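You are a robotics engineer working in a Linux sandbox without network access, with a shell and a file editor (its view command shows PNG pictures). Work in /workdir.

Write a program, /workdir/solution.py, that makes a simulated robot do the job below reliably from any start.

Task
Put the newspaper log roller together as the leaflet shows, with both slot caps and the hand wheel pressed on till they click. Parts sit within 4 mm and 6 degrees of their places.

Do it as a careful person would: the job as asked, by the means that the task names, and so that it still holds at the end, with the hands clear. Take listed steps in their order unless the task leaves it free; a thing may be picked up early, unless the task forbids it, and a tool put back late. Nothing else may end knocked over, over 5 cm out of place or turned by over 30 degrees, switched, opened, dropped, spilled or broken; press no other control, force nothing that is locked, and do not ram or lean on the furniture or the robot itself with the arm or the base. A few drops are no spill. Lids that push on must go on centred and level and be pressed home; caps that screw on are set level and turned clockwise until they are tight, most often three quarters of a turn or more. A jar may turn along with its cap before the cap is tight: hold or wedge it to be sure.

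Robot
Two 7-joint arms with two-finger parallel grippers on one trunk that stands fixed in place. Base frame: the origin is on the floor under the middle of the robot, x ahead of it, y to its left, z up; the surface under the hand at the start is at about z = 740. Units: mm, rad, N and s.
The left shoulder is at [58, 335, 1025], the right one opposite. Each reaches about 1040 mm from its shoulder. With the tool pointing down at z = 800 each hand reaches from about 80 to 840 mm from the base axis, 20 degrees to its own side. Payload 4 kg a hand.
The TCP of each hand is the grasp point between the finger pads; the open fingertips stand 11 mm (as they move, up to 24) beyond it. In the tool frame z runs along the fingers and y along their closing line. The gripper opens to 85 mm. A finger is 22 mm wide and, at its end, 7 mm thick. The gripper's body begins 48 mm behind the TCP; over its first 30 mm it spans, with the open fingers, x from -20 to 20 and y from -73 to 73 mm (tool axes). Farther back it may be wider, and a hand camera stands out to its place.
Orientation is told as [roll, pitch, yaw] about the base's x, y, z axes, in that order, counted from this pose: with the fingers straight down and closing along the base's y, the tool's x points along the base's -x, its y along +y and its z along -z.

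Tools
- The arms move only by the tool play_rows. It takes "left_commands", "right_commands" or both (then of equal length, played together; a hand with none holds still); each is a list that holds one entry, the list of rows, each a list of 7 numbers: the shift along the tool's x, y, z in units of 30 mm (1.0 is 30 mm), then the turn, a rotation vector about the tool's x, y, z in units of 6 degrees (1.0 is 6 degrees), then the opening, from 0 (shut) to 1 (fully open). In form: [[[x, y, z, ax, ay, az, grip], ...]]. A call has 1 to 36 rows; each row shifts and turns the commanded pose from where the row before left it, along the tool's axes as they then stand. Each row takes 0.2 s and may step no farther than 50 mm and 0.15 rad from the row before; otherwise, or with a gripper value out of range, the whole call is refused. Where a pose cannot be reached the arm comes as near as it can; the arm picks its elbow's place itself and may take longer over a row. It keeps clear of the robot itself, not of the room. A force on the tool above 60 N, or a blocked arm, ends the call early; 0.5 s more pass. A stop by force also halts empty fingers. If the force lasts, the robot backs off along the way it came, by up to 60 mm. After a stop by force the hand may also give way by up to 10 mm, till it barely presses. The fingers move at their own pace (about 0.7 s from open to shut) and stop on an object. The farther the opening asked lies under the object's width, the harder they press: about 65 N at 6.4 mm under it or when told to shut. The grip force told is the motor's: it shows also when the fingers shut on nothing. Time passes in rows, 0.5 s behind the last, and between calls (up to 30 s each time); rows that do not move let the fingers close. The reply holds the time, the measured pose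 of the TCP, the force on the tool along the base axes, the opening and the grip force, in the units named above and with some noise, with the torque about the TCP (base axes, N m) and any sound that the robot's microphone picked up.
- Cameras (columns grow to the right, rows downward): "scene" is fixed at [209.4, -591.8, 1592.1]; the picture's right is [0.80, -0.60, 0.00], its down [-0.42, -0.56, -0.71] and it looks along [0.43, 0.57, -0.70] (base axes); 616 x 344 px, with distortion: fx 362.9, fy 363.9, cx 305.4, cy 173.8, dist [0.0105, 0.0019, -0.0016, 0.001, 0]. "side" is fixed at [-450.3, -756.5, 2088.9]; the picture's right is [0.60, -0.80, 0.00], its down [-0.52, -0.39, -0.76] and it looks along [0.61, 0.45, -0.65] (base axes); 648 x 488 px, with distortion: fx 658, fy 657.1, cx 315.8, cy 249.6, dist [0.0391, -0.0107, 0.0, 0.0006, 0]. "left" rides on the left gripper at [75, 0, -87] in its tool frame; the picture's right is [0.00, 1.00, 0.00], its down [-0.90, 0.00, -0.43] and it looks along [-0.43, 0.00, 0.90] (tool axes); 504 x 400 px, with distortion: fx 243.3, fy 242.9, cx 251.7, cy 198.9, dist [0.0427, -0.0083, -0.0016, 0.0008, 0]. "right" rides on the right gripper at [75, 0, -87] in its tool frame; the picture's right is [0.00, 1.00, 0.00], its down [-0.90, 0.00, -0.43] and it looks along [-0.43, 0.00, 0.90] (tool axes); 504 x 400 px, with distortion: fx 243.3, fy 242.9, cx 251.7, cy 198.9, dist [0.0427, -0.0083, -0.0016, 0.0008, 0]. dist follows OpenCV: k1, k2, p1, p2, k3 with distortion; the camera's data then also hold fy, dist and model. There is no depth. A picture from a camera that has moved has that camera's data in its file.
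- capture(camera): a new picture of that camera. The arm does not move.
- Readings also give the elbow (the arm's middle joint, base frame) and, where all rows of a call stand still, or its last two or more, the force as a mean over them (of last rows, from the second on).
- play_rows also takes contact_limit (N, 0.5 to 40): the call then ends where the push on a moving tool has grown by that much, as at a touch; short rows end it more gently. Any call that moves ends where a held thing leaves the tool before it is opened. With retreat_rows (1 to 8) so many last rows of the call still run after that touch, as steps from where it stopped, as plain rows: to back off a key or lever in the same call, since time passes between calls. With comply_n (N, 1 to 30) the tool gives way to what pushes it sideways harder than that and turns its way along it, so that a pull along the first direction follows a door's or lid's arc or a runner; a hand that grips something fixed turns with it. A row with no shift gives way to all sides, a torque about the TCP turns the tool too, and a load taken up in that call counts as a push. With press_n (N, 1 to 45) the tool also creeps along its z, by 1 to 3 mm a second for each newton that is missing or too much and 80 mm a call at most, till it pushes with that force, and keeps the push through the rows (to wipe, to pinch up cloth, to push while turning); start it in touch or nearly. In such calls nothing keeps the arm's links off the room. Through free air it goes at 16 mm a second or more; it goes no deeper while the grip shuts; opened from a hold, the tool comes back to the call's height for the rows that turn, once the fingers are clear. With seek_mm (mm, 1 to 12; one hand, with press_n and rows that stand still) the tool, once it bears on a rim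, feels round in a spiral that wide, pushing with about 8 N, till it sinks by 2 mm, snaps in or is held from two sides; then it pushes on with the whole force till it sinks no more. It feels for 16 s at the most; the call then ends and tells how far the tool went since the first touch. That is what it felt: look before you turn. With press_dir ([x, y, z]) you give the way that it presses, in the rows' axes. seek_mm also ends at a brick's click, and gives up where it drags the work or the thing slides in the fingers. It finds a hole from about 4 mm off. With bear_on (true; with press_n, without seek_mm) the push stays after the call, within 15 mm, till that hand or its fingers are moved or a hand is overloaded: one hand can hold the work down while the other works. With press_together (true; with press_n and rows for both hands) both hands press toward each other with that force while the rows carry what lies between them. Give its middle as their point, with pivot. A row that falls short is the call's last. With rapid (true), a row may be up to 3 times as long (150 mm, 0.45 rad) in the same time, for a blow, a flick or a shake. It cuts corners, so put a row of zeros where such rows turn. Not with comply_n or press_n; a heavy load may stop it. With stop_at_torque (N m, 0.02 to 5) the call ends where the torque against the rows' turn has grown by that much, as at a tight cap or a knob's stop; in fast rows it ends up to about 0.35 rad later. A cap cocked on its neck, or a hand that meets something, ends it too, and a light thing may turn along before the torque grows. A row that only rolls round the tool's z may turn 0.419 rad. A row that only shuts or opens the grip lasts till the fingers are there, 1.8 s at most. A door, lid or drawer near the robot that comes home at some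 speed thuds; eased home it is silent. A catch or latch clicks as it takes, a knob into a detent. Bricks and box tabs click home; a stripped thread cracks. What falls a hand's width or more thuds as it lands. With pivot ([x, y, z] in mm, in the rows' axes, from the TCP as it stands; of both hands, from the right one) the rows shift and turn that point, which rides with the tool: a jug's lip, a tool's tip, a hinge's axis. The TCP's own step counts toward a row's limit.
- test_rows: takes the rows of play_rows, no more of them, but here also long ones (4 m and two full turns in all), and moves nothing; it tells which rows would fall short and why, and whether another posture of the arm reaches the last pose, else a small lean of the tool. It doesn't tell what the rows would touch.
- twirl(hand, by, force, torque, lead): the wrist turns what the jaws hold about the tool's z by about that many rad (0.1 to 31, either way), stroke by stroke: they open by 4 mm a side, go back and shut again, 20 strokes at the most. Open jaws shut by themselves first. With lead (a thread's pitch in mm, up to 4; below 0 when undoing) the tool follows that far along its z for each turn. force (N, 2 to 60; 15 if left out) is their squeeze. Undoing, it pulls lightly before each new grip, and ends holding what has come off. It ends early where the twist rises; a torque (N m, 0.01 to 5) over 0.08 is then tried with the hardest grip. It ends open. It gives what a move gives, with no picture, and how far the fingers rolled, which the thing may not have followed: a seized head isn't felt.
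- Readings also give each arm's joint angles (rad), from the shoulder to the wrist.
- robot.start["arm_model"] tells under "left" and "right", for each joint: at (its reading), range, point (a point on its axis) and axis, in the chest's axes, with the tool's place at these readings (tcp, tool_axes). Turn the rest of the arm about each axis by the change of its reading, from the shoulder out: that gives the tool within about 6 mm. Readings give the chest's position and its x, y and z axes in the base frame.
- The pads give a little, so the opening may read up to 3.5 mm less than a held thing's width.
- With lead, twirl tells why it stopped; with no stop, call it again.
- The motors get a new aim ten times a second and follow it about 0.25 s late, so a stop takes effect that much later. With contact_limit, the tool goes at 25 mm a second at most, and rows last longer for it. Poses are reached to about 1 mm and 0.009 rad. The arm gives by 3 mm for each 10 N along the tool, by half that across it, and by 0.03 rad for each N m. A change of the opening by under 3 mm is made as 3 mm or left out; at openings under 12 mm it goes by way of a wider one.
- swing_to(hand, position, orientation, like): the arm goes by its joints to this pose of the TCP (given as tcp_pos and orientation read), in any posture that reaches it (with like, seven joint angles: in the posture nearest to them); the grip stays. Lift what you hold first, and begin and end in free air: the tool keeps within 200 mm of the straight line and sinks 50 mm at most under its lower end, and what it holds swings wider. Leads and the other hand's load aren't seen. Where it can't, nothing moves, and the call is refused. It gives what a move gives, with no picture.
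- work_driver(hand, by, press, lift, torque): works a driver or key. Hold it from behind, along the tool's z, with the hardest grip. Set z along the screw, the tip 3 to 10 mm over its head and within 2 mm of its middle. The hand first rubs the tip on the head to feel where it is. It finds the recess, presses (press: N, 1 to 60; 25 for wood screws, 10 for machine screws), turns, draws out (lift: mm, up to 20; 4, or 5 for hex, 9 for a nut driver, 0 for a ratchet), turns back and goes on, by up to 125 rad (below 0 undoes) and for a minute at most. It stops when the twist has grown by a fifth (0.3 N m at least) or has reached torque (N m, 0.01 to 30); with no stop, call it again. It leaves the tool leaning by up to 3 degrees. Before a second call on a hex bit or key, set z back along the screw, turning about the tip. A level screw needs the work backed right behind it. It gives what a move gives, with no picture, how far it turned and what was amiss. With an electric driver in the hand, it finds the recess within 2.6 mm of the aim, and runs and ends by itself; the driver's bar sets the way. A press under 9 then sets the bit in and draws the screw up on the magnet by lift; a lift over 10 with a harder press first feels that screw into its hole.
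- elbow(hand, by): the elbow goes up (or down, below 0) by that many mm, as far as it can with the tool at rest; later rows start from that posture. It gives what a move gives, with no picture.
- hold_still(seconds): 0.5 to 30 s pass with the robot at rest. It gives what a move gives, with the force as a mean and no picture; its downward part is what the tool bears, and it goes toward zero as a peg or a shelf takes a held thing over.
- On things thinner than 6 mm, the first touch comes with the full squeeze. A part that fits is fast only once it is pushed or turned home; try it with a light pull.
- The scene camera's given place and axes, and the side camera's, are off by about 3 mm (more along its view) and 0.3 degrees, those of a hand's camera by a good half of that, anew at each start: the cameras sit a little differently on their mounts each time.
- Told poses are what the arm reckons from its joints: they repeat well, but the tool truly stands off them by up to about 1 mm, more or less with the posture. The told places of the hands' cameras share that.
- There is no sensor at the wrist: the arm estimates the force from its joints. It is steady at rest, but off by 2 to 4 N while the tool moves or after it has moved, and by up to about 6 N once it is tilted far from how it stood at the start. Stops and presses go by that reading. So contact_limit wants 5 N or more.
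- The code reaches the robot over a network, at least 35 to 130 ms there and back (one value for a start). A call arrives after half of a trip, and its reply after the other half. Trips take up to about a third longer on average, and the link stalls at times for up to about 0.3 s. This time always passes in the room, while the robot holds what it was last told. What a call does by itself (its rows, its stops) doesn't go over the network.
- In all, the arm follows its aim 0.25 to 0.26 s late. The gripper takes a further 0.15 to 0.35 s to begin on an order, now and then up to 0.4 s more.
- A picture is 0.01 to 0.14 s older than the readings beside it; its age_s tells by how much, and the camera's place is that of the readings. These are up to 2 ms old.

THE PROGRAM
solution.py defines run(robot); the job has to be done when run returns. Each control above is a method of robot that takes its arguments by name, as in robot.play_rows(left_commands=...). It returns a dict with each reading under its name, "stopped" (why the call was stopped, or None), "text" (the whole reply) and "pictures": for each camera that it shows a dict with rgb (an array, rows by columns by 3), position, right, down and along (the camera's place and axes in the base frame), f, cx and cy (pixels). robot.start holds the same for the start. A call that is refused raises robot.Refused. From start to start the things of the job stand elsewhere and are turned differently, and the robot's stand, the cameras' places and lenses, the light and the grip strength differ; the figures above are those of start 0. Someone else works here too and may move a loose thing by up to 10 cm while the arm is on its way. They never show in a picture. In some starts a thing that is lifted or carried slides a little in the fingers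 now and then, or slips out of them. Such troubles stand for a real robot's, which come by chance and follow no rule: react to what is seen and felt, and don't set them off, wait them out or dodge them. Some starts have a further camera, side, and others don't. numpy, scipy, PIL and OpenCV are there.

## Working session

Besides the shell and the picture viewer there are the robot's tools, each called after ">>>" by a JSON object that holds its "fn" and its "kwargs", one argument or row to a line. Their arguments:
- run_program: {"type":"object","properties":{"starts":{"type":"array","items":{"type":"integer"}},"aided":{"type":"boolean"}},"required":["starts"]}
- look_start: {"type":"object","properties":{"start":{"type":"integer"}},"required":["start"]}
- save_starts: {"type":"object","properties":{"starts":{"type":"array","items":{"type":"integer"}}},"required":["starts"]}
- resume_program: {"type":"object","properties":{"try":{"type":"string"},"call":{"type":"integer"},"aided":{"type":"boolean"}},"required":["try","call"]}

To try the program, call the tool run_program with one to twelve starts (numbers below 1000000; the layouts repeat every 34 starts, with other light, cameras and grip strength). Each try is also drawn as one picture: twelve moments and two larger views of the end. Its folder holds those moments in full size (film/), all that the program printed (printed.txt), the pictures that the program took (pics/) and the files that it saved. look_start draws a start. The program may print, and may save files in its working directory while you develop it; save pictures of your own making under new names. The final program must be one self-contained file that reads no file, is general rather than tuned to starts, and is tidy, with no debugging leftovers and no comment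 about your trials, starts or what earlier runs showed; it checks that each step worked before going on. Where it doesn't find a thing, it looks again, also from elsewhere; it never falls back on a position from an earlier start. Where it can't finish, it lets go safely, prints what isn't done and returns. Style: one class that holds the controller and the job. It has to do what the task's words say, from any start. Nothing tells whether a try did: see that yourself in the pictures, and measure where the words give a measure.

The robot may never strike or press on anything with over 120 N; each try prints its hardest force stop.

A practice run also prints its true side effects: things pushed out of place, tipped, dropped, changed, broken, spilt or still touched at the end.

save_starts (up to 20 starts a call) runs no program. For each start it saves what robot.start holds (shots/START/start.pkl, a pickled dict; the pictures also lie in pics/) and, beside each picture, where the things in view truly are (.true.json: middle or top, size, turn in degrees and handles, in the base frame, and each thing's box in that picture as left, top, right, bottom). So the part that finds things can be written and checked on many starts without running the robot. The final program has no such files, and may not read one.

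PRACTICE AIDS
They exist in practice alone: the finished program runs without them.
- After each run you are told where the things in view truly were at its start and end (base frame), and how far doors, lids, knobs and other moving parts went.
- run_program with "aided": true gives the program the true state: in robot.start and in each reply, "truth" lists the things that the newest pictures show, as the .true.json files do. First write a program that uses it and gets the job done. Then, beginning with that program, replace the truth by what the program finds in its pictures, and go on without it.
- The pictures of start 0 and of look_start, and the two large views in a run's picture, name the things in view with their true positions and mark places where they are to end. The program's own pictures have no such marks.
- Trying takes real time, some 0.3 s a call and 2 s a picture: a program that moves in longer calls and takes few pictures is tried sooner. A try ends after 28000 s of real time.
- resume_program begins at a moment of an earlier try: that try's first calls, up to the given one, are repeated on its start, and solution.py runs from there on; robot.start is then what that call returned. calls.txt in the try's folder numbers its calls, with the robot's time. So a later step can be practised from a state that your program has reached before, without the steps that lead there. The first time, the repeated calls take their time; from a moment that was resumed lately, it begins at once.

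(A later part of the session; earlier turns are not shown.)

```bash
cd /workdir; mkdir -p dev view; cat > dev/summ.py <<'E'
import pickle, json, glob, numpy as np
for s in range(34):
    try: d=pickle.load(open(f'shots/{s}/start.pkl','rb'))
    except Exception as e: continue
    th={}
    for f in glob.glob(f'shots/{s}/pics/*.true.json'):
        for t in json.load(open(f))['things']:
            th[(t['name'],tuple(t['centre']))]=t
    print(s, list(d['pictures']), 'L',d['left_tcp_pos'],'R',d['right_tcp_pos'], 'chest',d['chest position'], 'scene', d['pictures']['scene']['position'], d['pictures']['scene']['rgb'].shape, d['pictures']['left']['rgb'].shape, d['pictures']['left']['f'])
    print('    '+'; '.join(f"{k[0][:12]} {int(k[1][0])},{int(k[1][1])},{int(k[1][2])} y{int(t['yaw'])}" for k,t in sorted(th.items())))
    sz={k[0]:tuple(t['size']) for k,t in sorted(th.items())}
    if s==0: s0=sz; print(sz)
    elif any(sz[k]!=s0.get(k) for k in sz): print('   SIZES',sz)
E
python3 dev/summ.py
```

```text
0 ['scene', 'right', 'left', 'side'] L [471.0, 272.1, 1026.5] R [444.5, -117.9, 1068.5] chest [0.1, -0.0, 1024.6] scene [ 209.4 -591.8 1592.1] (344, 616, 3) (400, 504, 3) 243.3
    cheek holder 812,352,753 y-101; feed board 442,436,746 y-74; hand wheel 735,-398,772 y-11; pressure rol 514,-244,764 y-101; shaft rest 520,-216,752 y-101; side cheek 807,327,808 y-101; side cheek 817,378,808 y-101; slot cap 429,72,748 y-61; slot cap 689,221,748 y75; water trough 556,241,754 y-3; winding spin 538,-191,759 y-101
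{'cheek holder': (90.0, 96.0, 26.0), 'feed board': (190.0, 36.0, 12.0), 'hand wheel': (53.0, 53.0, 32.0), 'pressure roller': (32.0, 32.0, 244.0), 'shaft rest': (100.0, 160.0, 25.0), 'side cheek': (12.0, 70.0, 120.0), 'slot cap': (19.0, 47.0, 16.0), 'water trough': (181.0, 55.0, 28.0), 'winding spindle': (22.0, 22.0, 270.0)}
1 ['scene', 'right', 'left', 'side'] L [310.9, 571.2, 1072.4] R [428.9, -165.4, 1090.7] chest [0.0, 0.1, 1024.8] scene [-436.  1217.4 1854.8] (344, 616, 3) (400, 504, 3) 243.3
    feed board 806,248,746 y175; hand wheel 655,-387,772 y-29; pressure rol 537,-286,764 y-92; shaft rest 538,-258,752 y-92; side cheek 729,370,808 y-104; side cheek 741,420,808 y-104; slot cap 483,204,748 y-160; slot cap 505,328,748 y-169; water trough 453,7,754 y52; winding spin 552,-231,759 y-92
2 ['scene', 'right', 'left', 'side'] L [430.4, 160.9, 1103.7] R [407.3, -213.3, 1116.2] chest [-0.1, 0.1, 1024.8] scene [ 344.2 -734.5 1638.7] (344, 616, 3) (400, 504, 3) 243.3
    feed board 386,271,746 y93; hand wheel 685,-514,772 y-33; pressure rol 655,-352,764 y-85; side cheek 758,256,808 y-122; side cheek 786,300,808 y-122; slot cap 518,313,748 y-165; slot cap 693,111,748 y-171; water trough 414,-5,754 y116; winding spin 663,-295,759 y-85
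3 ['scene', 'right', 'left', 'side'] L [469.7, 273.1, 1011.6] R [434.3, -150.7, 1058.3] chest [0.0, 0.0, 1024.7] scene [ 922.9  540.5 1752.6] (344, 616, 3) (400, 504, 3) 243.3
    cheek holder 709,339,753 y-113; feed board 572,446,746 y173; hand wheel 562,-330,772 y-27; pressure rol 637,-231,764 y-99; shaft rest 642,-203,752 y-99; side cheek 699,315,808 y-113; side cheek 719,363,808 y-113; slot cap 763,559,748 y-177; slot cap 782,180,748 y85; water trough 442,239,754 y60; wheel rest 558,-337,749 y-117; winding spin 659,-178,759 y-99
   SIZES {'cheek holder': (90.0, 96.0, 26.0), 'feed board': (190.0, 36.0, 12.0), 'hand wheel': (53.0, 53.0, 32.0), 'pressure roller': (32.0, 32.0, 244.0), 'shaft rest': (100.0, 160.0, 25.0), 'side cheek': (12.0, 70.0, 120.0), 'slot cap': (19.0, 47.0, 16.0), 'water trough': (181.0, 55.0, 28.0), 'wheel rest': (70.0, 70.0, 18.0), 'winding spindle': (22.0, 22.0, 270.0)}
4 ['scene', 'right', 'left', 'side'] L [458.8, 292.1, 1058.2] R [426.7, -171.8, 1110.6] chest [-0.0, -0.1, 1024.8] scene [  -6.1 1309.1 1933.2] (344, 616, 3) (400, 504, 3) 243.3
    cheek holder 678,391,753 y-122; feed board 756,288,746 y180; hand wheel 705,-405,772 y-17; pressure rol 504,-249,764 y-104; shaft rest 510,-222,752 y-104; side cheek 664,369,808 y-122; side cheek 692,413,808 y-122; slot cap 498,484,748 y105; slot cap 793,432,748 y28; water trough 625,208,754 y6; winding spin 530,-198,759 y-104
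5 ['scene', 'right', 'left', 'side'] L [416.1, 195.7, 1095.6] R [517.6, -165.6, 1020.6] chest [-0.1, -0.1, 1024.7] scene [ 247.7  891.7 1427.1] (344, 616, 3) (400, 504, 3) 243.3
    cheek holder 654,343,753 y-118; feed board 543,519,746 y-74; hand wheel 619,-325,772 y-24; pressure rol 656,-217,764 y-104; shaft rest 663,-190,752 y-104; side cheek 642,320,808 y-118; side cheek 666,366,808 y-118; slot cap 482,157,748 y-40; slot cap 775,278,748 y91; water trough 824,113,754 y95; wheel rest 616,-331,749 y-114; winding spin 683,-166,759 y-104
   SIZES {'cheek holder': (90.0, 96.0, 26.0), 'feed board': (190.0, 36.0, 12.0), 'hand wheel': (53.0, 53.0, 32.0), 'pressure roller': (32.0, 32.0, 244.0), 'shaft rest': (100.0, 160.0, 25.0), 'side cheek': (12.0, 70.0, 120.0), 'slot cap': (19.0, 47.0, 16.0), 'water trough': (181.0, 55.0, 28.0), 'wheel rest': (70.0, 70.0, 18.0), 'winding spindle': (22.0, 22.0, 270.0)}
6 ['scene', 'right', 'left', 'side'] L [414.8, 197.3, 1092.7] R [448.1, -102.0, 1083.6] chest [0.2, 0.2, 1024.8] scene [ 547.3 -658.1 1555.4] (344, 616, 3) (400, 504, 3) 243.3
    feed board 667,300,746 y0; hand wheel 678,-373,772 y8; pressure rol 587,-269,764 y-96; shaft rest 590,-242,752 y-96; side cheek 609,444,808 y-88; side cheek 611,392,808 y-88; slot cap 388,382,748 y122; slot cap 499,257,748 y9; water trough 682,228,754 y6; winding spin 606,-215,759 y-96
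7 ['scene', 'right', 'left', 'side'] L [478.5, 368.4, 1043.8] R [452.5, -81.1, 1089.3] chest [0.1, 0.0, 1024.7] scene [ -62.5 1192.3 2141.9] (344, 616, 3) (400, 504, 3) 243.3
    cheek holder 764,503,753 y-102; feed board 656,392,746 y-6; hand wheel 529,-305,772 y28; pressure rol 545,-171,764 y-81; shaft rest 541,-143,752 y-81; side cheek 759,478,808 y-102; side cheek 770,529,808 y-102; slot cap 603,487,748 y-134; slot cap 627,608,748 y111; water trough 553,284,754 y-175; wheel rest 533,-311,749 y-62; winding spin 549,-113,759 y-81
   SIZES {'cheek holder': (90.0, 96.0, 26.0), 'feed board': (190.0, 36.0, 12.0), 'hand wheel': (53.0, 53.0, 32.0), 'pressure roller': (32.0, 32.0, 244.0), 'shaft rest': (100.0, 160.0, 25.0), 'side cheek': (12.0, 70.0, 120.0), 'slot cap': (19.0, 47.0, 16.0), 'water trough': (181.0, 55.0, 28.0), 'wheel rest': (70.0, 70.0, 18.0), 'winding spindle': (22.0, 22.0, 270.0)}
8 ['scene', 'right', 'left', 'side'] L [529.1, 330.9, 1014.2] R [455.4, -65.1, 1069.8] chest [-0.1, 0.1, 1024.9] scene [ 662.4  803.5 1526.3] (344, 616, 3) (400, 504, 3) 243.3
    cheek holder 648,499,753 y-86; feed board 631,389,746 y0; hand wheel 551,-282,772 y-9; pressure rol 651,-162,764 y-82; shaft rest 647,-134,752 y-82; side cheek 646,525,808 y-86; side cheek 649,473,808 y-86; slot cap 532,530,748 y81; slot cap 771,318,748 y19; water trough 458,279,754 y-150; wheel rest 550,-289,749 y-99; winding spin 656,-105,759 y-82
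   SIZES {'cheek holder': (90.0, 96.0, 26.0), 'feed board': (190.0, 36.0, 12.0), 'hand wheel': (53.0, 53.0, 32.0), 'pressure roller': (32.0, 32.0, 244.0), 'shaft rest': (100.0, 160.0, 25.0), 'side cheek': (12.0, 70.0, 120.0), 'slot cap': (19.0, 47.0, 16.0), 'water trough': (181.0, 55.0, 28.0), 'wheel rest': (70.0, 70.0, 18.0), 'winding spindle': (22.0, 22.0, 270.0)}
9 ['scene', 'right', 'left', 'side'] L [493.7, 226.2, 1057.0] R [485.9, -243.7, 1045.8] chest [0.0, 0.1, 1024.8] scene [ 932.3 -936.6 1772.2] (344, 616, 3) (400, 504, 3) 243.3
    cheek holder 694,336,753 y-84; feed board 355,114,746 y94; hand wheel 735,-419,772 y-4; pressure rol 528,-381,764 y-96; shaft rest 531,-353,752 y-96; side cheek 691,362,808 y-84; side cheek 696,310,808 y-84; slot cap 465,347,748 y14; slot cap 697,241,748 y-19; water trough 454,-69,754 y70; wheel rest 735,-426,749 y-93; winding spin 546,-327,759 y-96
   SIZES {'cheek holder': (90.0, 96.0, 26.0), 'feed board': (190.0, 36.0, 12.0), 'hand wheel': (53.0, 53.0, 32.0), 'pressure roller': (32.0, 32.0, 244.0), 'shaft rest': (100.0, 160.0, 25.0), 'side cheek': (12.0, 70.0, 120.0), 'slot cap': (19.0, 47.0, 16.0), 'water trough': (181.0, 55.0, 28.0), 'wheel rest': (70.0, 70.0, 18.0), 'winding spindle': (22.0, 22.0, 270.0)}
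10 ['scene', 'right', 'left', 'side'] L [433.9, 151.5, 1066.4] R [479.7, -255.8, 1081.5] chest [-0.1, 0.1, 1024.8] scene [1009.  -526.5 1602.6] (344, 616, 3) (400, 504, 3) 243.3
    feed board 508,431,746 y11; hand wheel 738,-397,772 y30; pressure rol 690,-272,764 y-96; shaft rest 693,-244,752 y-96; side cheek 734,444,808 y-76; side cheek 746,394,808 y-76; slot cap 504,264,748 y90; slot cap 518,-82,748 y-113; water trough 499,172,754 y-169; winding spin 709,-217,759 y-96
11 ['scene', 'right', 'left', 'side'] L [475.0, 264.7, 1072.9] R [514.2, -176.3, 1035.4] chest [-0.0, -0.0, 1024.9] scene [ 457.3  661.4 1692.8] (344, 616, 3) (400, 504, 3) 243.3
    feed board 656,348,746 y-2; hand wheel 694,-288,772 y23; pressure rol 579,-202,764 y-96; shaft rest 582,-174,752 y-96; side cheek 723,485,808 y-68; side cheek 742,437,808 y-68; slot cap 435,52,748 y176; slot cap 621,469,748 y-44; water trough 598,262,754 y14; wheel rest 696,-294,749 y-67; winding spin 597,-147,759 y-96
   SIZES {'feed board': (190.0, 36.0, 12.0), 'hand wheel': (53.0, 53.0, 32.0), 'pressure roller': (32.0, 32.0, 244.0), 'shaft rest': (100.0, 160.0, 25.0), 'side cheek': (12.0, 70.0, 120.0), 'slot cap': (19.0, 47.0, 16.0), 'water trough': (181.0, 55.0, 28.0), 'wheel rest': (70.0, 70.0, 18.0), 'winding spindle': (22.0, 22.0, 270.0)}
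12 ['scene', 'right', 'left', 'side'] L [420.7, 186.7, 1070.1] R [414.7, -198.5, 1119.9] chest [-0.0, 0.1, 1024.9] scene [ 281.9  770.7 1498. ] (344, 616, 3) (400, 504, 3) 243.3
    feed board 581,429,746 y-112; hand wheel 674,-387,772 y28; pressure rol 582,-276,764 y-84; shaft rest 579,-249,752 y-84; side cheek 719,378,808 y-108; side cheek 735,427,808 y-108; slot cap 434,351,748 y153; slot cap 665,256,748 y-160; water trough 759,104,754 y-94; winding spin 589,-219,759 y-84
13 ['scene', 'right', 'left', 'side'] L [517.8, 165.1, 1028.7] R [484.3, -246.7, 1044.6] chest [0.1, -0.0, 1024.8] scene [ 169.  722. 1456.] (344, 616, 3) (400, 504, 3) 243.3
    cheek holder 706,355,753 y-82; feed board 810,360,746 y-81; hand wheel 630,-445,772 y1; pressure rol 621,-311,764 y-104; shaft rest 628,-284,752 y-104; side cheek 703,381,808 y-82; side cheek 710,330,808 y-82; slot cap 541,63,748 y36; slot cap 548,349,748 y112; water trough 686,192,754 y-14; wheel rest 630,-452,749 y-89; winding spin 647,-260,759 y-104
   SIZES {'cheek holder': (90.0, 96.0, 26.0), 'feed board': (190.0, 36.0, 12.0), 'hand wheel': (53.0, 53.0, 32.0), 'pressure roller': (32.0, 32.0, 244.0), 'shaft rest': (100.0, 160.0, 25.0), 'side cheek': (12.0, 70.0, 120.0), 'slot cap': (19.0, 47.0, 16.0), 'water trough': (181.0, 55.0, 28.0), 'wheel rest': (70.0, 70.0, 18.0), 'winding spindle': (22.0, 22.0, 270.0)}
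14 ['scene', 'right', 'left', 'side'] L [497.5, 219.1, 1015.7] R [519.0, -161.1, 1020.8] chest [0.1, -0.1, 1024.7] scene [ 946.   793.7 1507.9] (344, 616, 3) (400, 504, 3) 243.3
    feed board 510,507,746 y-8; hand wheel 617,-416,772 y-10; pressure rol 591,-272,764 y-102; shaft rest 597,-244,752 y-102; side cheek 811,423,808 y-84; side cheek 816,371,808 y-84; slot cap 616,351,748 y11; slot cap 758,159,748 y142; water trough 575,223,754 y179; wheel rest 616,-423,749 y-100; winding spin 615,-220,759 y-102
   SIZES {'feed board': (190.0, 36.0, 12.0), 'hand wheel': (53.0, 53.0, 32.0), 'pressure roller': (32.0, 32.0, 244.0), 'shaft rest': (100.0, 160.0, 25.0), 'side cheek': (12.0, 70.0, 120.0), 'slot cap': (19.0, 47.0, 16.0), 'water trough': (181.0, 55.0, 28.0), 'wheel rest': (70.0, 70.0, 18.0), 'winding spindle': (22.0, 22.0, 270.0)}
15 ['scene', 'right', 'left', 'side'] L [330.9, 719.3, 1010.8] R [454.6, -67.8, 1035.7] chest [-0.1, 0.1, 1024.8] scene [ 404.1 -737.9 1448. ] (344, 616, 3) (400, 504, 3) 243.3
    feed board 679,316,746 y-26; hand wheel 590,-342,772 y-18; pressure rol 679,-212,764 y-81; shaft rest 675,-184,752 y-81; side cheek 729,414,808 y-90; side cheek 729,466,808 y-90; slot cap 559,521,748 y-112; slot cap 594,449,748 y58; water trough 852,394,754 y-85; wheel rest 587,-349,749 y-108; winding spin 684,-155,759 y-81
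   SIZES {'feed board': (190.0, 36.0, 12.0), 'hand wheel': (53.0, 53.0, 32.0), 'pressure roller': (32.0, 32.0, 244.0), 'shaft rest': (100.0, 160.0, 25.0), 'side cheek': (12.0, 70.0, 120.0), 'slot cap': (19.0, 47.0, 16.0), 'water trough': (181.0, 55.0, 28.0), 'wheel rest': (70.0, 70.0, 18.0), 'winding spindle': (22.0, 22.0, 270.0)}
16 ['scene', 'right', 'left', 'side'] L [479.7, 255.3, 1066.2] R [448.3, -102.3, 1085.9] chest [0.2, -0.0, 1024.7] scene [ 680.5  755.3 1552.9] (344, 616, 3) (400, 504, 3) 243.3
    cheek holder 573,435,753 y-60; feed board 412,218,746 y102; hand wheel 627,-394,772 y-3; pressure rol 678,-302,764 y-90; shaft rest 678,-274,752 y-90; side cheek 560,458,808 y-60; side cheek 586,413,808 y-60; slot cap 639,293,748 y-69; slot cap 797,101,748 y-167; water trough 649,205,754 y-5; winding spin 691,-246,759 y-90
17 ['scene', 'right', 'left', 'side'] L [498.1, 218.1, 1021.4] R [479.8, -255.5, 1019.1] chest [-0.0, 0.0, 1024.7] scene [ 696.8  793.6 1474.1] (344, 616, 3) (400, 504, 3) 243.3
    cheek holder 565,425,753 y-67; feed board 451,284,746 y22; hand wheel 701,-385,772 y0; pressure rol 589,-274,764 y-97; shaft rest 592,-246,752 y-97; side cheek 555,449,808 y-67; side cheek 575,401,808 y-67; slot cap 476,-8,748 y135; slot cap 821,293,748 y-128; water trough 756,158,754 y93; wheel rest 701,-392,749 y-90; winding spin 609,-220,759 y-97
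   SIZES {'cheek holder': (90.0, 96.0, 26.0), 'feed board': (190.0, 36.0, 12.0), 'hand wheel': (53.0, 53.0, 32.0), 'pressure roller': (32.0, 32.0, 244.0), 'shaft rest': (100.0, 160.0, 25.0), 'side cheek': (12.0, 70.0, 120.0), 'slot cap': (19.0, 47.0, 16.0), 'water trough': (181.0, 55.0, 28.0), 'wheel rest': (70.0, 70.0, 18.0), 'winding spindle': (22.0, 22.0, 270.0)}
18 ['scene', 'right', 'left', 'side'] L [431.3, 159.0, 1080.4] R [454.1, -299.1, 1028.1] chest [0.0, 0.1, 1024.8] scene [   91.3 -1088.2  2209.8] (344, 616, 3) (400, 504, 3) 243.3
    cheek holder 619,328,753 y-71; feed board 429,191,746 y108; hand wheel 550,-469,772 y36; pressure rol 635,-379,764 y-94; shaft rest 637,-351,752 y-94; side cheek 610,353,808 y-71; side cheek 627,304,808 y-71; slot cap 721,102,748 y-81; slot cap 777,286,748 y-38; water trough 413,-48,754 y115; wheel rest 554,-475,749 y-54; winding spin 652,-324,759 y-94
   SIZES {'cheek holder': (90.0, 96.0, 26.0), 'feed board': (190.0, 36.0, 12.0), 'hand wheel': (53.0, 53.0, 32.0), 'pressure roller': (32.0, 32.0, 244.0), 'shaft rest': (100.0, 160.0, 25.0), 'side cheek': (12.0, 70.0, 120.0), 'slot cap': (19.0, 47.0, 16.0), 'water trough': (181.0, 55.0, 28.0), 'wheel rest': (70.0, 70.0, 18.0), 'winding spindle': (22.0, 22.0, 270.0)}
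19 ['scene', 'right', 'left', 'side'] L [288.2, 593.4, 1110.4] R [517.7, -164.5, 1042.3] chest [0.1, -0.1, 1025.0] scene [ 330.2  954.2 1485.5] (344, 616, 3) (400, 504, 3) 243.3
    feed board 656,525,746 y157; hand wheel 805,-374,772 y7; pressure rol 677,-253,764 y-93; shaft rest 678,-225,752 y-93; side cheek 703,413,808 y-84; side cheek 708,361,808 y-84; slot cap 452,348,748 y64; slot cap 758,278,748 y161; water trough 590,185,754 y29; winding spin 693,-198,759 y-93
20 ['scene', 'right', 'left', 'side'] L [471.8, 269.8, 1063.6] R [516.8, -167.8, 1028.7] chest [-0.1, -0.0, 1024.8] scene [  42.4 1386.6 1989.6] (344, 616, 3) (400, 504, 3) 243.3
    feed board 455,489,746 y54; hand wheel 561,-352,772 y-23; pressure rol 585,-214,764 y-80; shaft rest 580,-187,752 y-80; side cheek 817,408,808 y-111; side cheek 835,457,808 y-111; slot cap 457,248,748 y-178; slot cap 584,258,748 y-135; water trough 421,115,754 y49; wheel rest 558,-358,749 y-113; winding spin 588,-157,759 y-80
   SIZES {'feed board': (190.0, 36.0, 12.0), 'hand wheel': (53.0, 53.0, 32.0), 'pressure roller': (32.0, 32.0, 244.0), 'shaft rest': (100.0, 160.0, 25.0), 'side cheek': (12.0, 70.0, 120.0), 'slot cap': (19.0, 47.0, 16.0), 'water trough': (181.0, 55.0, 28.0), 'wheel rest': (70.0, 70.0, 18.0), 'winding spindle': (22.0, 22.0, 270.0)}
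21 ['scene', 'right', 'left', 'side'] L [474.9, 265.4, 1069.3] R [441.1, -129.8, 1096.1] chest [0.1, 0.0, 1025.0] scene [  82.9 -856.1 1709.8] (344, 616, 3) (400, 504, 3) 243.3
    feed board 851,241,746 y149; hand wheel 613,-387,772 y5; pressure rol 655,-290,764 y-93; shaft rest 657,-262,752 y-93; side cheek 767,433,808 y-75; side cheek 781,382,808 y-75; slot cap 471,50,748 y139; slot cap 560,469,748 y-32; water trough 524,215,754 y-146; winding spin 671,-235,759 y-93
22 ['scene', 'right', 'left', 'side'] L [425.7, 173.8, 1086.7] R [420.2, -187.0, 1099.5] chest [0.2, -0.0, 1024.9] scene [  254.  -1046.9  1617.2] (344, 616, 3) (400, 504, 3) 243.3
    feed board 619,280,746 y179; hand wheel 734,-394,772 y-30; pressure rol 549,-292,764 y-89; shaft rest 548,-264,752 y-89; side cheek 808,367,808 y-60; side cheek 834,322,808 y-60; slot cap 510,91,748 y112; slot cap 510,425,748 y166; water trough 647,206,754 y-1; winding spin 560,-236,759 y-89
23 ['scene', 'right', 'left', 'side'] L [472.3, 268.8, 1078.3] R [437.7, -141.6, 1071.4] chest [-0.0, -0.1, 1024.8] scene [ 894.9  660.4 1544.1] (344, 616, 3) (400, 504, 3) 243.3
    cheek holder 596,372,753 y-96; feed board 781,288,746 y160; hand wheel 659,-386,772 y36; pressure rol 564,-292,764 y-83; shaft rest 560,-264,752 y-83; side cheek 593,347,808 y-96; side cheek 598,398,808 y-96; slot cap 602,185,748 y14; slot cap 620,277,748 y-142; water trough 452,26,754 y84; winding spin 570,-235,759 y-83
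24 ['scene', 'right', 'left', 'side'] L [459.5, 288.7, 1101.4] R [445.0, -117.2, 1105.3] chest [-0.1, -0.1, 1024.7] scene [ -11.5 -886.  1640. ] (344, 616, 3) (400, 504, 3) 243.3
    cheek holder 651,375,753 y-118; feed board 619,539,746 y-159; hand wheel 570,-378,772 y-25; pressure rol 612,-284,764 y-81; shaft rest 608,-256,752 y-81; side cheek 639,352,808 y-118; side cheek 663,398,808 y-118; slot cap 740,276,748 y-123; slot cap 854,365,748 y102; water trough 486,248,754 y-2; winding spin 616,-226,759 y-81
25 ['scene', 'right', 'left', 'side'] L [526.7, 133.8, 1033.7] R [414.1, -199.5, 1081.2] chest [0.1, 0.0, 1024.7] scene [ 404.2 -855.7 1497.1] (344, 616, 3) (400, 504, 3) 243.3
    cheek holder 780,321,753 y-119; feed board 822,124,746 y121; hand wheel 665,-504,772 y28; pressure rol 559,-353,764 y-94; shaft rest 561,-325,752 y-94; side cheek 767,298,808 y-119; side cheek 792,344,808 y-119; slot cap 510,96,748 y90; slot cap 617,140,748 y-103; water trough 447,-88,754 y129; winding spin 576,-298,759 y-94
26 ['scene', 'right', 'left', 'side'] L [505.1, 201.0, 1032.9] R [510.1, -187.1, 1020.5] chest [-0.1, 0.0, 1024.8] scene [ 903.9  742.3 1473.5] (344, 616, 3) (400, 504, 3) 243.3
    cheek holder 641,389,753 y-114; feed board 504,392,746 y-86; hand wheel 707,-346,772 y8; pressure rol 627,-252,764 y-93; shaft rest 628,-224,752 y-93; side cheek 631,365,808 y-114; side cheek 651,413,808 y-114; slot cap 552,265,748 y82; slot cap 627,194,748 y141; water trough 761,155,754 y95; wheel rest 708,-353,749 y-82; winding spin 643,-197,759 y-93
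   SIZES {'cheek holder': (90.0, 96.0, 26.0), 'feed board': (190.0, 36.0, 12.0), 'hand wheel': (53.0, 53.0, 32.0), 'pressure roller': (32.0, 32.0, 244.0), 'shaft rest': (100.0, 160.0, 25.0), 'side cheek': (12.0, 70.0, 120.0), 'slot cap': (19.0, 47.0, 16.0), 'water trough': (181.0, 55.0, 28.0), 'wheel rest': (70.0, 70.0, 18.0), 'winding spindle': (22.0, 22.0, 270.0)}
27 ['scene', 'right', 'left', 'side'] L [444.4, 313.5, 1061.5] R [375.6, -24.0, 1010.6] chest [0.0, -0.2, 1024.8] scene [ 385.5  988.5 1478. ] (344, 616, 3) (400, 504, 3) 243.3
    feed board 512,598,746 y27; hand wheel 578,-289,772 y-25; pressure rol 704,-181,764 y-83; shaft rest 700,-153,752 y-83; side cheek 728,512,808 y-86; side cheek 732,460,808 y-86; slot cap 559,508,748 y-75; slot cap 903,540,748 y-47; water trough 623,334,754 y-24; wheel rest 575,-295,749 y-115; winding spin 710,-124,759 y-83
   SIZES {'feed board': (190.0, 36.0, 12.0), 'hand wheel': (53.0, 53.0, 32.0), 'pressure roller': (32.0, 32.0, 244.0), 'shaft rest': (100.0, 160.0, 25.0), 'side cheek': (12.0, 70.0, 120.0), 'slot cap': (19.0, 47.0, 16.0), 'water trough': (181.0, 55.0, 28.0), 'wheel rest': (70.0, 70.0, 18.0), 'winding spindle': (22.0, 22.0, 270.0)}
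28 ['scene', 'right', 'left', 'side'] L [526.0, 135.1, 1015.4] R [457.3, -293.5, 1049.6] chest [0.1, -0.1, 1024.6] scene [ 214.3 -751.6 1998.3] (344, 616, 3) (400, 504, 3) 243.3
    cheek holder 640,225,753 y-87; feed board 497,386,746 y-13; hand wheel 730,-470,772 y26; pressure rol 643,-377,764 y-96; shaft rest 646,-349,752 y-96; side cheek 638,251,808 y-87; side cheek 642,199,808 y-87; slot cap 529,275,748 y132; slot cap 913,128,748 y149; water trough 519,80,754 y35; winding spin 661,-322,759 y-96
29 ['scene', 'right', 'left', 'side'] L [497.3, 219.3, 1031.9] R [432.3, -156.3, 1095.6] chest [0.0, 0.1, 1024.8] scene [ 169.3 -648.9 1413.1] (344, 616, 3) (400, 504, 3) 243.3
    cheek holder 667,393,753 y-79; feed board 735,200,746 y-35; hand wheel 689,-357,772 y37; pressure rol 608,-246,764 y-90; shaft rest 608,-218,752 y-90; side cheek 662,418,808 y-79; side cheek 672,367,808 y-79; slot cap 528,384,748 y-158; slot cap 802,321,748 y-42; water trough 511,196,754 y18; winding spin 621,-190,759 y-90
30 ['scene', 'right', 'left', 'side'] L [517.5, 353.6, 1033.8] R [525.4, -136.0, 1015.8] chest [-0.2, -0.2, 1024.6] scene [ -99.3  748.2 1432.9] (344, 616, 3) (400, 504, 3) 243.3
    cheek holder 687,430,753 y-87; feed board 519,448,746 y166; hand wheel 679,-303,772 y-21; leaflet 918,-58,873 y-91; pressure rol 620,-195,764 y-90; shaft rest 620,-167,752 y-90; side cheek 686,456,808 y-87; side cheek 689,404,808 y-87; slot cap 414,545,748 y46; slot cap 686,297,748 y-18; water trough 453,204,754 y-103; wheel rest 677,-309,749 y-111; winding spin 633,-139,759 y-90
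   SIZES {'cheek holder': (90.0, 96.0, 26.0), 'feed board': (190.0, 36.0, 12.0), 'hand wheel': (53.0, 53.0, 32.0), 'leaflet': (420.0, 193.0, 265.0), 'pressure roller': (32.0, 32.0, 244.0), 'shaft rest': (100.0, 160.0, 25.0), 'side cheek': (12.0, 70.0, 120.0), 'slot cap': (19.0, 47.0, 16.0), 'water trough': (181.0, 55.0, 28.0), 'wheel rest': (70.0, 70.0, 18.0), 'winding spindle': (22.0, 22.0, 270.0)}
31 ['scene', 'right', 'left', 'side'] L [321.4, 556.4, 1114.9] R [416.6, -194.3, 1093.1] chest [-0.1, 0.0, 1024.8] scene [ 433.   729.  1729.5] (344, 616, 3) (400, 504, 3) 243.3
    feed board 444,446,746 y83; hand wheel 592,-428,772 y14; pressure rol 557,-275,764 y-120; shaft rest 572,-251,752 y-120; side cheek 697,387,808 y-73; side cheek 712,337,808 y-73; slot cap 572,-42,748 y171; slot cap 812,404,748 y-127; water trough 604,173,754 y-141; winding spin 597,-233,759 y-120
32 ['scene', 'right', 'left', 'side'] L [428.9, 167.9, 1064.9] R [491.7, -232.0, 1022.9] chest [-0.0, -0.0, 1024.9] scene [-118.6 1273.9 1783.3] (344, 616, 3) (400, 504, 3) 243.3
    feed board 724,315,746 y-3; hand wheel 663,-383,772 y27; pressure rol 594,-258,764 y-107; shaft rest 602,-232,752 y-107; side cheek 703,390,808 y-100; side cheek 712,441,808 y-100; slot cap 579,362,748 y-55; slot cap 728,172,748 y-175; water trough 562,206,754 y-3; wheel rest 666,-389,749 y-63; winding spin 623,-209,759 y-107
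   SIZES {'feed board': (190.0, 36.0, 12.0), 'hand wheel': (53.0, 53.0, 32.0), 'pressure roller': (32.0, 32.0, 244.0), 'shaft rest': (100.0, 160.0, 25.0), 'side cheek': (12.0, 70.0, 120.0), 'slot cap': (19.0, 47.0, 16.0), 'water trough': (181.0, 55.0, 28.0), 'wheel rest': (70.0, 70.0, 18.0), 'winding spindle': (22.0, 22.0, 270.0)}
33 ['scene', 'right', 'left', 'side'] L [510.8, 184.0, 1034.5] R [421.7, -182.6, 1102.4] chest [0.0, -0.1, 1024.9] scene [ 924.2  357.5 1666.6] (344, 616, 3) (400, 504, 3) 243.3
    cheek holder 741,345,753 y-58; feed board 510,246,746 y-18; hand wheel 662,-397,772 y1; pressure rol 617,-269,764 y-96; shaft rest 620,-241,752 y-96; side cheek 727,367,808 y-58; side cheek 755,323,808 y-58; slot cap 443,-22,748 y176; slot cap 482,375,748 y127; water trough 746,13,754 y-85; winding spin 635,-215,759 y-96
```

```bash
cd /workdir; cat > dev/lib0.py <<'E'
import numpy as np, pickle
from scipy.spatial.transform import Rotation as Rot
R0=np.diag([-1.,1,-1])
CAMP=np.array([75.,0,-87])
def rpy2R(o): return Rot.from_euler('xyz',o).as_matrix()@R0
def R2rpy(R): return Rot.from_matrix(R@R0.T).as_euler('xyz')
class B:
    def __init__(s,robot):
        s.r=robot; s.st=robot.start; s.grip={'left':1.,'right':1.}; s.n=0
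    def pose(s,h): return np.array(s.st[h+'_tcp_pos']),rpy2R(s.st[h+'_orientation'])
    def rows(s,h,p,R,g=None,step=45,ang=0.14,frm=None):
        p0,Ra=frm or s.pose(h)
        if g is None: g=s.grip[h]
        rv=Rot.from_matrix(Ra.T@R).as_rotvec()
        n=max(1,int(np.ceil(max(np.linalg.norm(p-p0)/step,np.linalg.norm(rv)/ang))))
        out=[];Rc=Ra
        for i in range(n):
            d=Rc.T@(p-p0)/n
            out.append([*(d/30),*(rv/n/np.radians(6)),g]); Rc=Rc@Rot.from_rotvec(rv/n).as_matrix()
        return [[float(x) for x in r] for r in out]
    def move(s,h,p,R=None,g=None,step=45,ang=0.14,**kw):
        p=np.array(p,float)
        if R is None: R=s.pose(h)[1]
        if g is not None: s.grip[h]=g
        rows=s.rows(h,p,R,g,step,ang)
        for i in range(0,len(rows),36):
            s.st=s.r.play_rows(**{h+'_commands':[rows[i:i+36]]},**kw)
            if s.st['stopped']: print('STOP',s.st['stopped']); break
        q,Q=s.pose(h)
        print('move',h,p.round(1),'err',(q-p).round(1),np.degrees(Rot.from_matrix(Q@R.T).as_rotvec()).round(1),'F',s.st[h+'_wrist_force'],'w',s.st[h+'_grip_width'],'q',s.st[h+'_joint angles'])
    def cam_to(s,h,cp,R,**kw): s.move(h,np.array(cp)-R@CAMP,R,**kw)
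    def cap(s,c,name):
        r=s.r.capture(camera=c); s.st=r
        pickle.dump(r,open(f'{name}.pkl','wb'))
        return r
E
cat > dev/e1.py <<'E'
def run(robot):
    b=B(robot)
    print(robot.start.get('truth'))
    n=np.array([-0.89,0,0.45]); up=np.array([0.45,0,0.89]); c=np.array([889,-58,873.])
    R=rpy2R([0,-np.radians(37.6),0])
    b.cam_to('right',c+n*330,R)
    print(b.st['text']); print(b.st.keys(), b.st['pictures'].keys())
    b.cap('right','leaf0')
    k=1
    for u in (40,-40):
        for y in ((-130,0,130) if u>0 else (130,0,-130)):
            b.cam_to('right',c+n*165+up*(u+20)+np.array([0,y,0]),R)
            b.cap('right',f'leaf{k}'); k+=1
E
cat dev/lib0.py dev/e1.py > solution.py
```

```text
(no output)
```

>>> {"fn": "run_program", "kwargs": {
  "starts": [30],
  "aided": true
}}

```text
start 30: the program crashed; ended at 2 s after 2 calls; force stops 0; side effects: none; picture: runs/004_start30/film.png
truly, at the start (base frame, mm): side cheek middle [686.0, 456.0, 808.0], turned -87.0 degrees; side cheek middle [689.0, 404.0, 808.0], turned -87.0 degrees; water trough middle [453.0, 204.0, 754.0], turned -103.0 degrees; feed board middle [519.0, 448.0, 746.0], turned 166.0 degrees; winding spindle middle [633.0, -139.0, 759.0], turned -90.0 degrees; pressure roller middle [620.0, -195.0, 764.0], turned -90.0 degrees; slot cap middle [414.0, 545.0, 748.0], turned 46.0 degrees; slot cap middle [686.0, 297.0, 748.0], turned -18.0 degrees; hand wheel middle [679.0, -303.0, 772.0], turned -21.0 degrees; shaft rest middle [620.0, -167.0, 752.0], turned -90.0 degrees; cheek holder middle [687.0, 430.0, 753.0], turned -87.0 degrees; wheel rest middle [677.0, -309.0, 749.0], turned -111.0 degrees; leaflet middle [918.0, -58.0, 873.0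], turned -91.0 degrees
truly, at the end (base frame, mm): side cheek middle [686.0, 456.0, 808.0], turned -87.0 degrees; side cheek middle [689.0, 404.0, 808.0], turned -87.0 degrees; water trough middle [453.0, 204.0, 754.0], turned -103.0 degrees; feed board middle [519.0, 448.0, 746.0], turned 166.0 degrees; winding spindle middle [633.0, -139.0, 759.0], turned -90.0 degrees; pressure roller middle [620.0, -195.0, 764.0], turned -90.0 degrees; slot cap middle [414.0, 545.0, 748.0], turned 46.0 degrees; slot cap middle [686.0, 297.0, 748.0], turned -18.0 degrees; hand wheel middle [679.0, -303.0, 772.0], turned -21.0 degrees; leaflet middle [918.0, -58.0, 873.0], turned -91.0 degrees; shaft rest middle [620.0, -167.0, 752.0], turned -90.0 degrees; cheek holder middle [687.0, 430.0, 753.0], turned -87.0 degrees; wheel rest middle [677.0, -309.0, 749.0], turned -111.0 degrees
'tilt': 0, 'foot_top_z': [740.0, 758.0]}, {'name': 'leaflet', 'centre': [918.0, -58.0, 873.0], 'size': [420.0, 193.0, 265.0], 'yaw': -91.0, 'tilt': 0, 'foot_top_z': [740.0, 1005.0]}]
move right [707.8 -58.  998.3] err [ 0.6 -0.8  1.3] [ 0.  -0.1  0.3] F [0.5, 0.4, -0.7] w 85.2 q [0.295, 0.66, -0.421, 1.344, 0.897, 0.775, 2.049]
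t: 2.4
left_tcp_pos: [517.5, 353.6, 1033.8]
left_orientation: [0.0, -0.002, 0.0]
left_wrist_force: [-0.1, 0.1, -0.6]
left_torque: [-0.03, 0.04, -0.01]
left_grip_width: 85.2
left_grip_force: 0.2
left_joint angles: [0.651, 0.55, 1.178, 1.464, -0.508, 1.461, -2.613]
left_elbow: [245.0, 201.0, 1380.0]
right_tcp_pos: [708.4, -58.8, 999.6]
right_orientation: [0.0, -0.658, 0.005]
right_wrist_force: [0.5, 0.4, -0.7]
right_torque: [0.02, 0.11, 0.01]
right_grip_width: 85.2
right_grip_force: 0.0
right_joint angles: [0.295, 0.66, -0.421, 1.344, 0.897, 0.775, 2.049]
right_elbow: [307.1, -260.9, 1358.9]
right joints allow a turn about the tool's z of: [6.283, -1.047]
chest position: [-0.2, -0.2, 1024.6]
chest axes: [[1.0, 0.0, 0.0], [0.0, 1.0, 0.0], [0.0, 0.0, 1.0]]
dict_keys(['stopped', 'text', 't', 'left_tcp_pos', 'left_orientation', 'left_wrist_force', 'left_torque', 'left_grip_width', 'left_grip_force', 'left_joint angles', 'left_elbow', 'right_tcp_pos', 'right_orientation', 'right_wrist_force', 'right_torque', 'right_grip_width', 'right_grip_force', 'right_joint angles', 'right_elbow', "right joints allow a turn about the tool's z of", 'chest position', 'chest axes', 'truth', 'pictures']) dict_keys([])
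Traceback (most recent call last):
  File "solution.py", line 47, in run
    b.cam_to('right',c+n*165+up*(u+20)+np.array([0,y,0]),R)
    ~~~~~~~~^^^^^^^^^^^^^^^^^^^^^^^^^^^^^^^^^^^^^^^^^^^^^^^
  File "solution.py", line 31, in cam_to
    def cam_to(s,h,cp,R,**kw): s.move(h,np.array(cp)-R@CAMP,R,**kw)
                               ~~~~~~^^^^^^^^^^^^^^^^^^^^^^^^^^^^^^
  File "solution.py", line 25, in move
    rows=s.rows(h,p,R,g,step,ang)
  File "solution.py", line 12, in rows
    p0,Ra=frm or s.pose(h)
                 ~~~~~~^^^
  File "solution.py", line 10, in pose
    def pose(s,h): return np.array(s.st[h+'_tcp_pos']),rpy2R(s.st[h+'_orientation'])
                                   ~~~~^^^^^^^^^^^^^^
KeyError: 'right_tcp_pos'
```

```bash
cd /workdir; ls -R runs/004_start30; cat runs/004_start30/calls.txt; sed -i 's/r=s.r.capture(camera=c); s.st=r/r=s.r.capture(camera=c); r["st"]={k:v for k,v in s.st.items() if k!="pictures"}/' dev/lib0.py; sed -i "s/    print(robot.start.get('truth'))//; s/    print(b.st\['text'\]).*//" dev/e1.py; cat dev/lib0.py dev/e1.py > solution.py; python3 -c "
import pickle
d=pickle.load(open('runs/004_start30/leaf0.pkl','rb')); print(d.keys()); print(d['text'])"
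```

```text
runs/004_start30:
calls.txt
film
film.png
leaf0.pkl
pics
printed.txt
solution.py

runs/004_start30/film:
00_0s.png
01_0s.png
02_0s.png
03_0s.png
04_0s.png
05_0s.png
06_2s.png
07_2s.png
08_2s.png
09_2s.png
10_2s.png
11_2s.png

runs/004_start30/pics:
000_left.json
000_left.png
000_right.json
000_right.png
000_scene.json
000_scene.png
000_side.json
000_side.png
002_right.json
002_right.png
1 2.4 s play_rows
2 2.4 s capture
dict_keys(['stopped', 'text', 'taken', 'truth', 'pictures'])
taken
```

>>> {"fn": "run_program", "kwargs": {
  "starts": [30],
  "aided": true
}}

```text
start 30: the program ran to its end; ended at 13 s after 14 calls; force stops 0; side effects: none; picture: runs/005_start30/film.png
truly, at the start (base frame, mm): side cheek middle [686.0, 456.0, 808.0], turned -87.0 degrees; side cheek middle [689.0, 404.0, 808.0], turned -87.0 degrees; water trough middle [453.0, 204.0, 754.0], turned -103.0 degrees; feed board middle [519.0, 448.0, 746.0], turned 166.0 degrees; winding spindle middle [633.0, -139.0, 759.0], turned -90.0 degrees; pressure roller middle [620.0, -195.0, 764.0], turned -90.0 degrees; slot cap middle [414.0, 545.0, 748.0], turned 46.0 degrees; slot cap middle [686.0, 297.0, 748.0], turned -18.0 degrees; hand wheel middle [679.0, -303.0, 772.0], turned -21.0 degrees; shaft rest middle [620.0, -167.0, 752.0], turned -90.0 degrees; cheek holder middle [687.0, 430.0, 753.0], turned -87.0 degrees; wheel rest middle [677.0, -309.0, 749.0], turned -111.0 degrees; leaflet middle [918.0, -58.0, 873.0], turned -91.0 degrees
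truly, at the end (base frame, mm): side cheek middle [686.0, 456.0, 808.0], turned -87.0 degrees; side cheek middle [689.0, 404.0, 808.0], turned -87.0 degrees; water trough middle [453.0, 204.0, 754.0], turned -103.0 degrees; feed board middle [519.0, 448.0, 746.0], turned 166.0 degrees; winding spindle middle [633.0, -139.0, 759.0], turned -90.0 degrees; pressure roller middle [620.0, -195.0, 764.0], turned -90.0 degrees; slot cap middle [414.0, 545.0, 748.0], turned 46.0 degrees; slot cap middle [686.0, 297.0, 748.0], turned -18.0 degrees; hand wheel middle [679.0, -303.0, 772.0], turned -21.0 degrees; leaflet middle [918.0, -58.0, 873.0], turned -91.0 degrees; wheel rest middle [677.0, -309.0, 749.0], turned -111.0 degrees; shaft rest middle [620.0, -167.0, 752.0], turned -90.0 degrees; cheek holder middle [687.0, 430.0, 753.0], turned -87.0 degrees
move right [707.8 -58.  998.3] err [ 0.6 -0.8  1.3] [ 0.  -0.1  0.3] F [0.5, 0.4, -0.7] w 85.2 q [0.295, 0.66, -0.421, 1.344, 0.897, 0.775, 2.049]
move right [ 881.7 -188.   977.5] err [-1.4  0.3 -0.6] [-0.1  0.  -0.2] F [1.2, -2.2, -0.7] w 85.2 q [0.047, 0.988, -0.536, 0.794, 0.782, 0.862, 2.571]
move right [881.7 -58.  977.5] err [-0.1 -0.8 -0.2] [-0.1  0.  -0.2] F [0.2, 0.7, 0.4] w 85.2 q [0.316, 1.131, -0.482, 0.44, 0.789, 1.054, 2.536]
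move right [881.7  72.  977.5] err [ -1.7 -76.6   0.2] [ 0.2 -0.4  0.1] F [1.6, -0.2, -0.9] w 85.2 q [0.471, 1.299, -0.471, 0.024, 0.771, 1.23, 2.646]
move right [845.7  72.  906.3] err [ 0.2 -1.5  2.4] [-0.2 -0.4 -0.3] F [1.7, -1.0, -0.1] w 85.2 q [0.564, 1.307, -0.291, 0.227, 0.707, 1.096, 2.414]
move right [845.7 -58.  906.3] err [-0.1  2.5 -4.2] [0.2 0.4 0.3] F [1.3, 0.6, 0.4] w 85.2 q [0.307, 1.047, -0.337, 0.853, 0.782, 0.768, 2.314]
move right [ 845.7 -188.   906.3] err [ 0.4 -1.  -0.2] [0.1 0.2 0.2] F [0.8, 0.2, -0.4] w 85.2 q [0.063, 0.937, -0.374, 1.098, 0.782, 0.6, 2.414]
```

```bash
cd /workdir; cat > dev/leaf.py <<'E'
import pickle, numpy as np, cv2
def proj(c,P):
    d=P-c['position']; x=d@c['right']; y=d@c['down']; z=d@c['along']
    x=x/z;y=y/z; k1,k2,p1,p2,k3=c['dist']; r2=x*x+y*y; f=1+k1*r2+k2*r2*r2
    xd=x*f+2*p1*x*y+p2*(r2+2*x*x); yd=y*f+p1*(r2+2*y*y)+2*p2*x*y
    return np.stack([xd*c['f']+c['cx'],yd*c['fy']+c['cy']],-1)
ims=[]
for k in range(7):
    c=pickle.load(open(f'runs/005_start30/leaf{k}.pkl','rb'))['pictures']['right']
    im=c['rgb'][::-1,::-1,::-1]
    im=cv2.resize(im,None,fx=2.5,fy=2.5,interpolation=cv2.INTER_CUBIC)
    cv2.imwrite(f'view/leaf{k}.png',im)
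E
python3 dev/leaf.py
```

```text
(no output)
```

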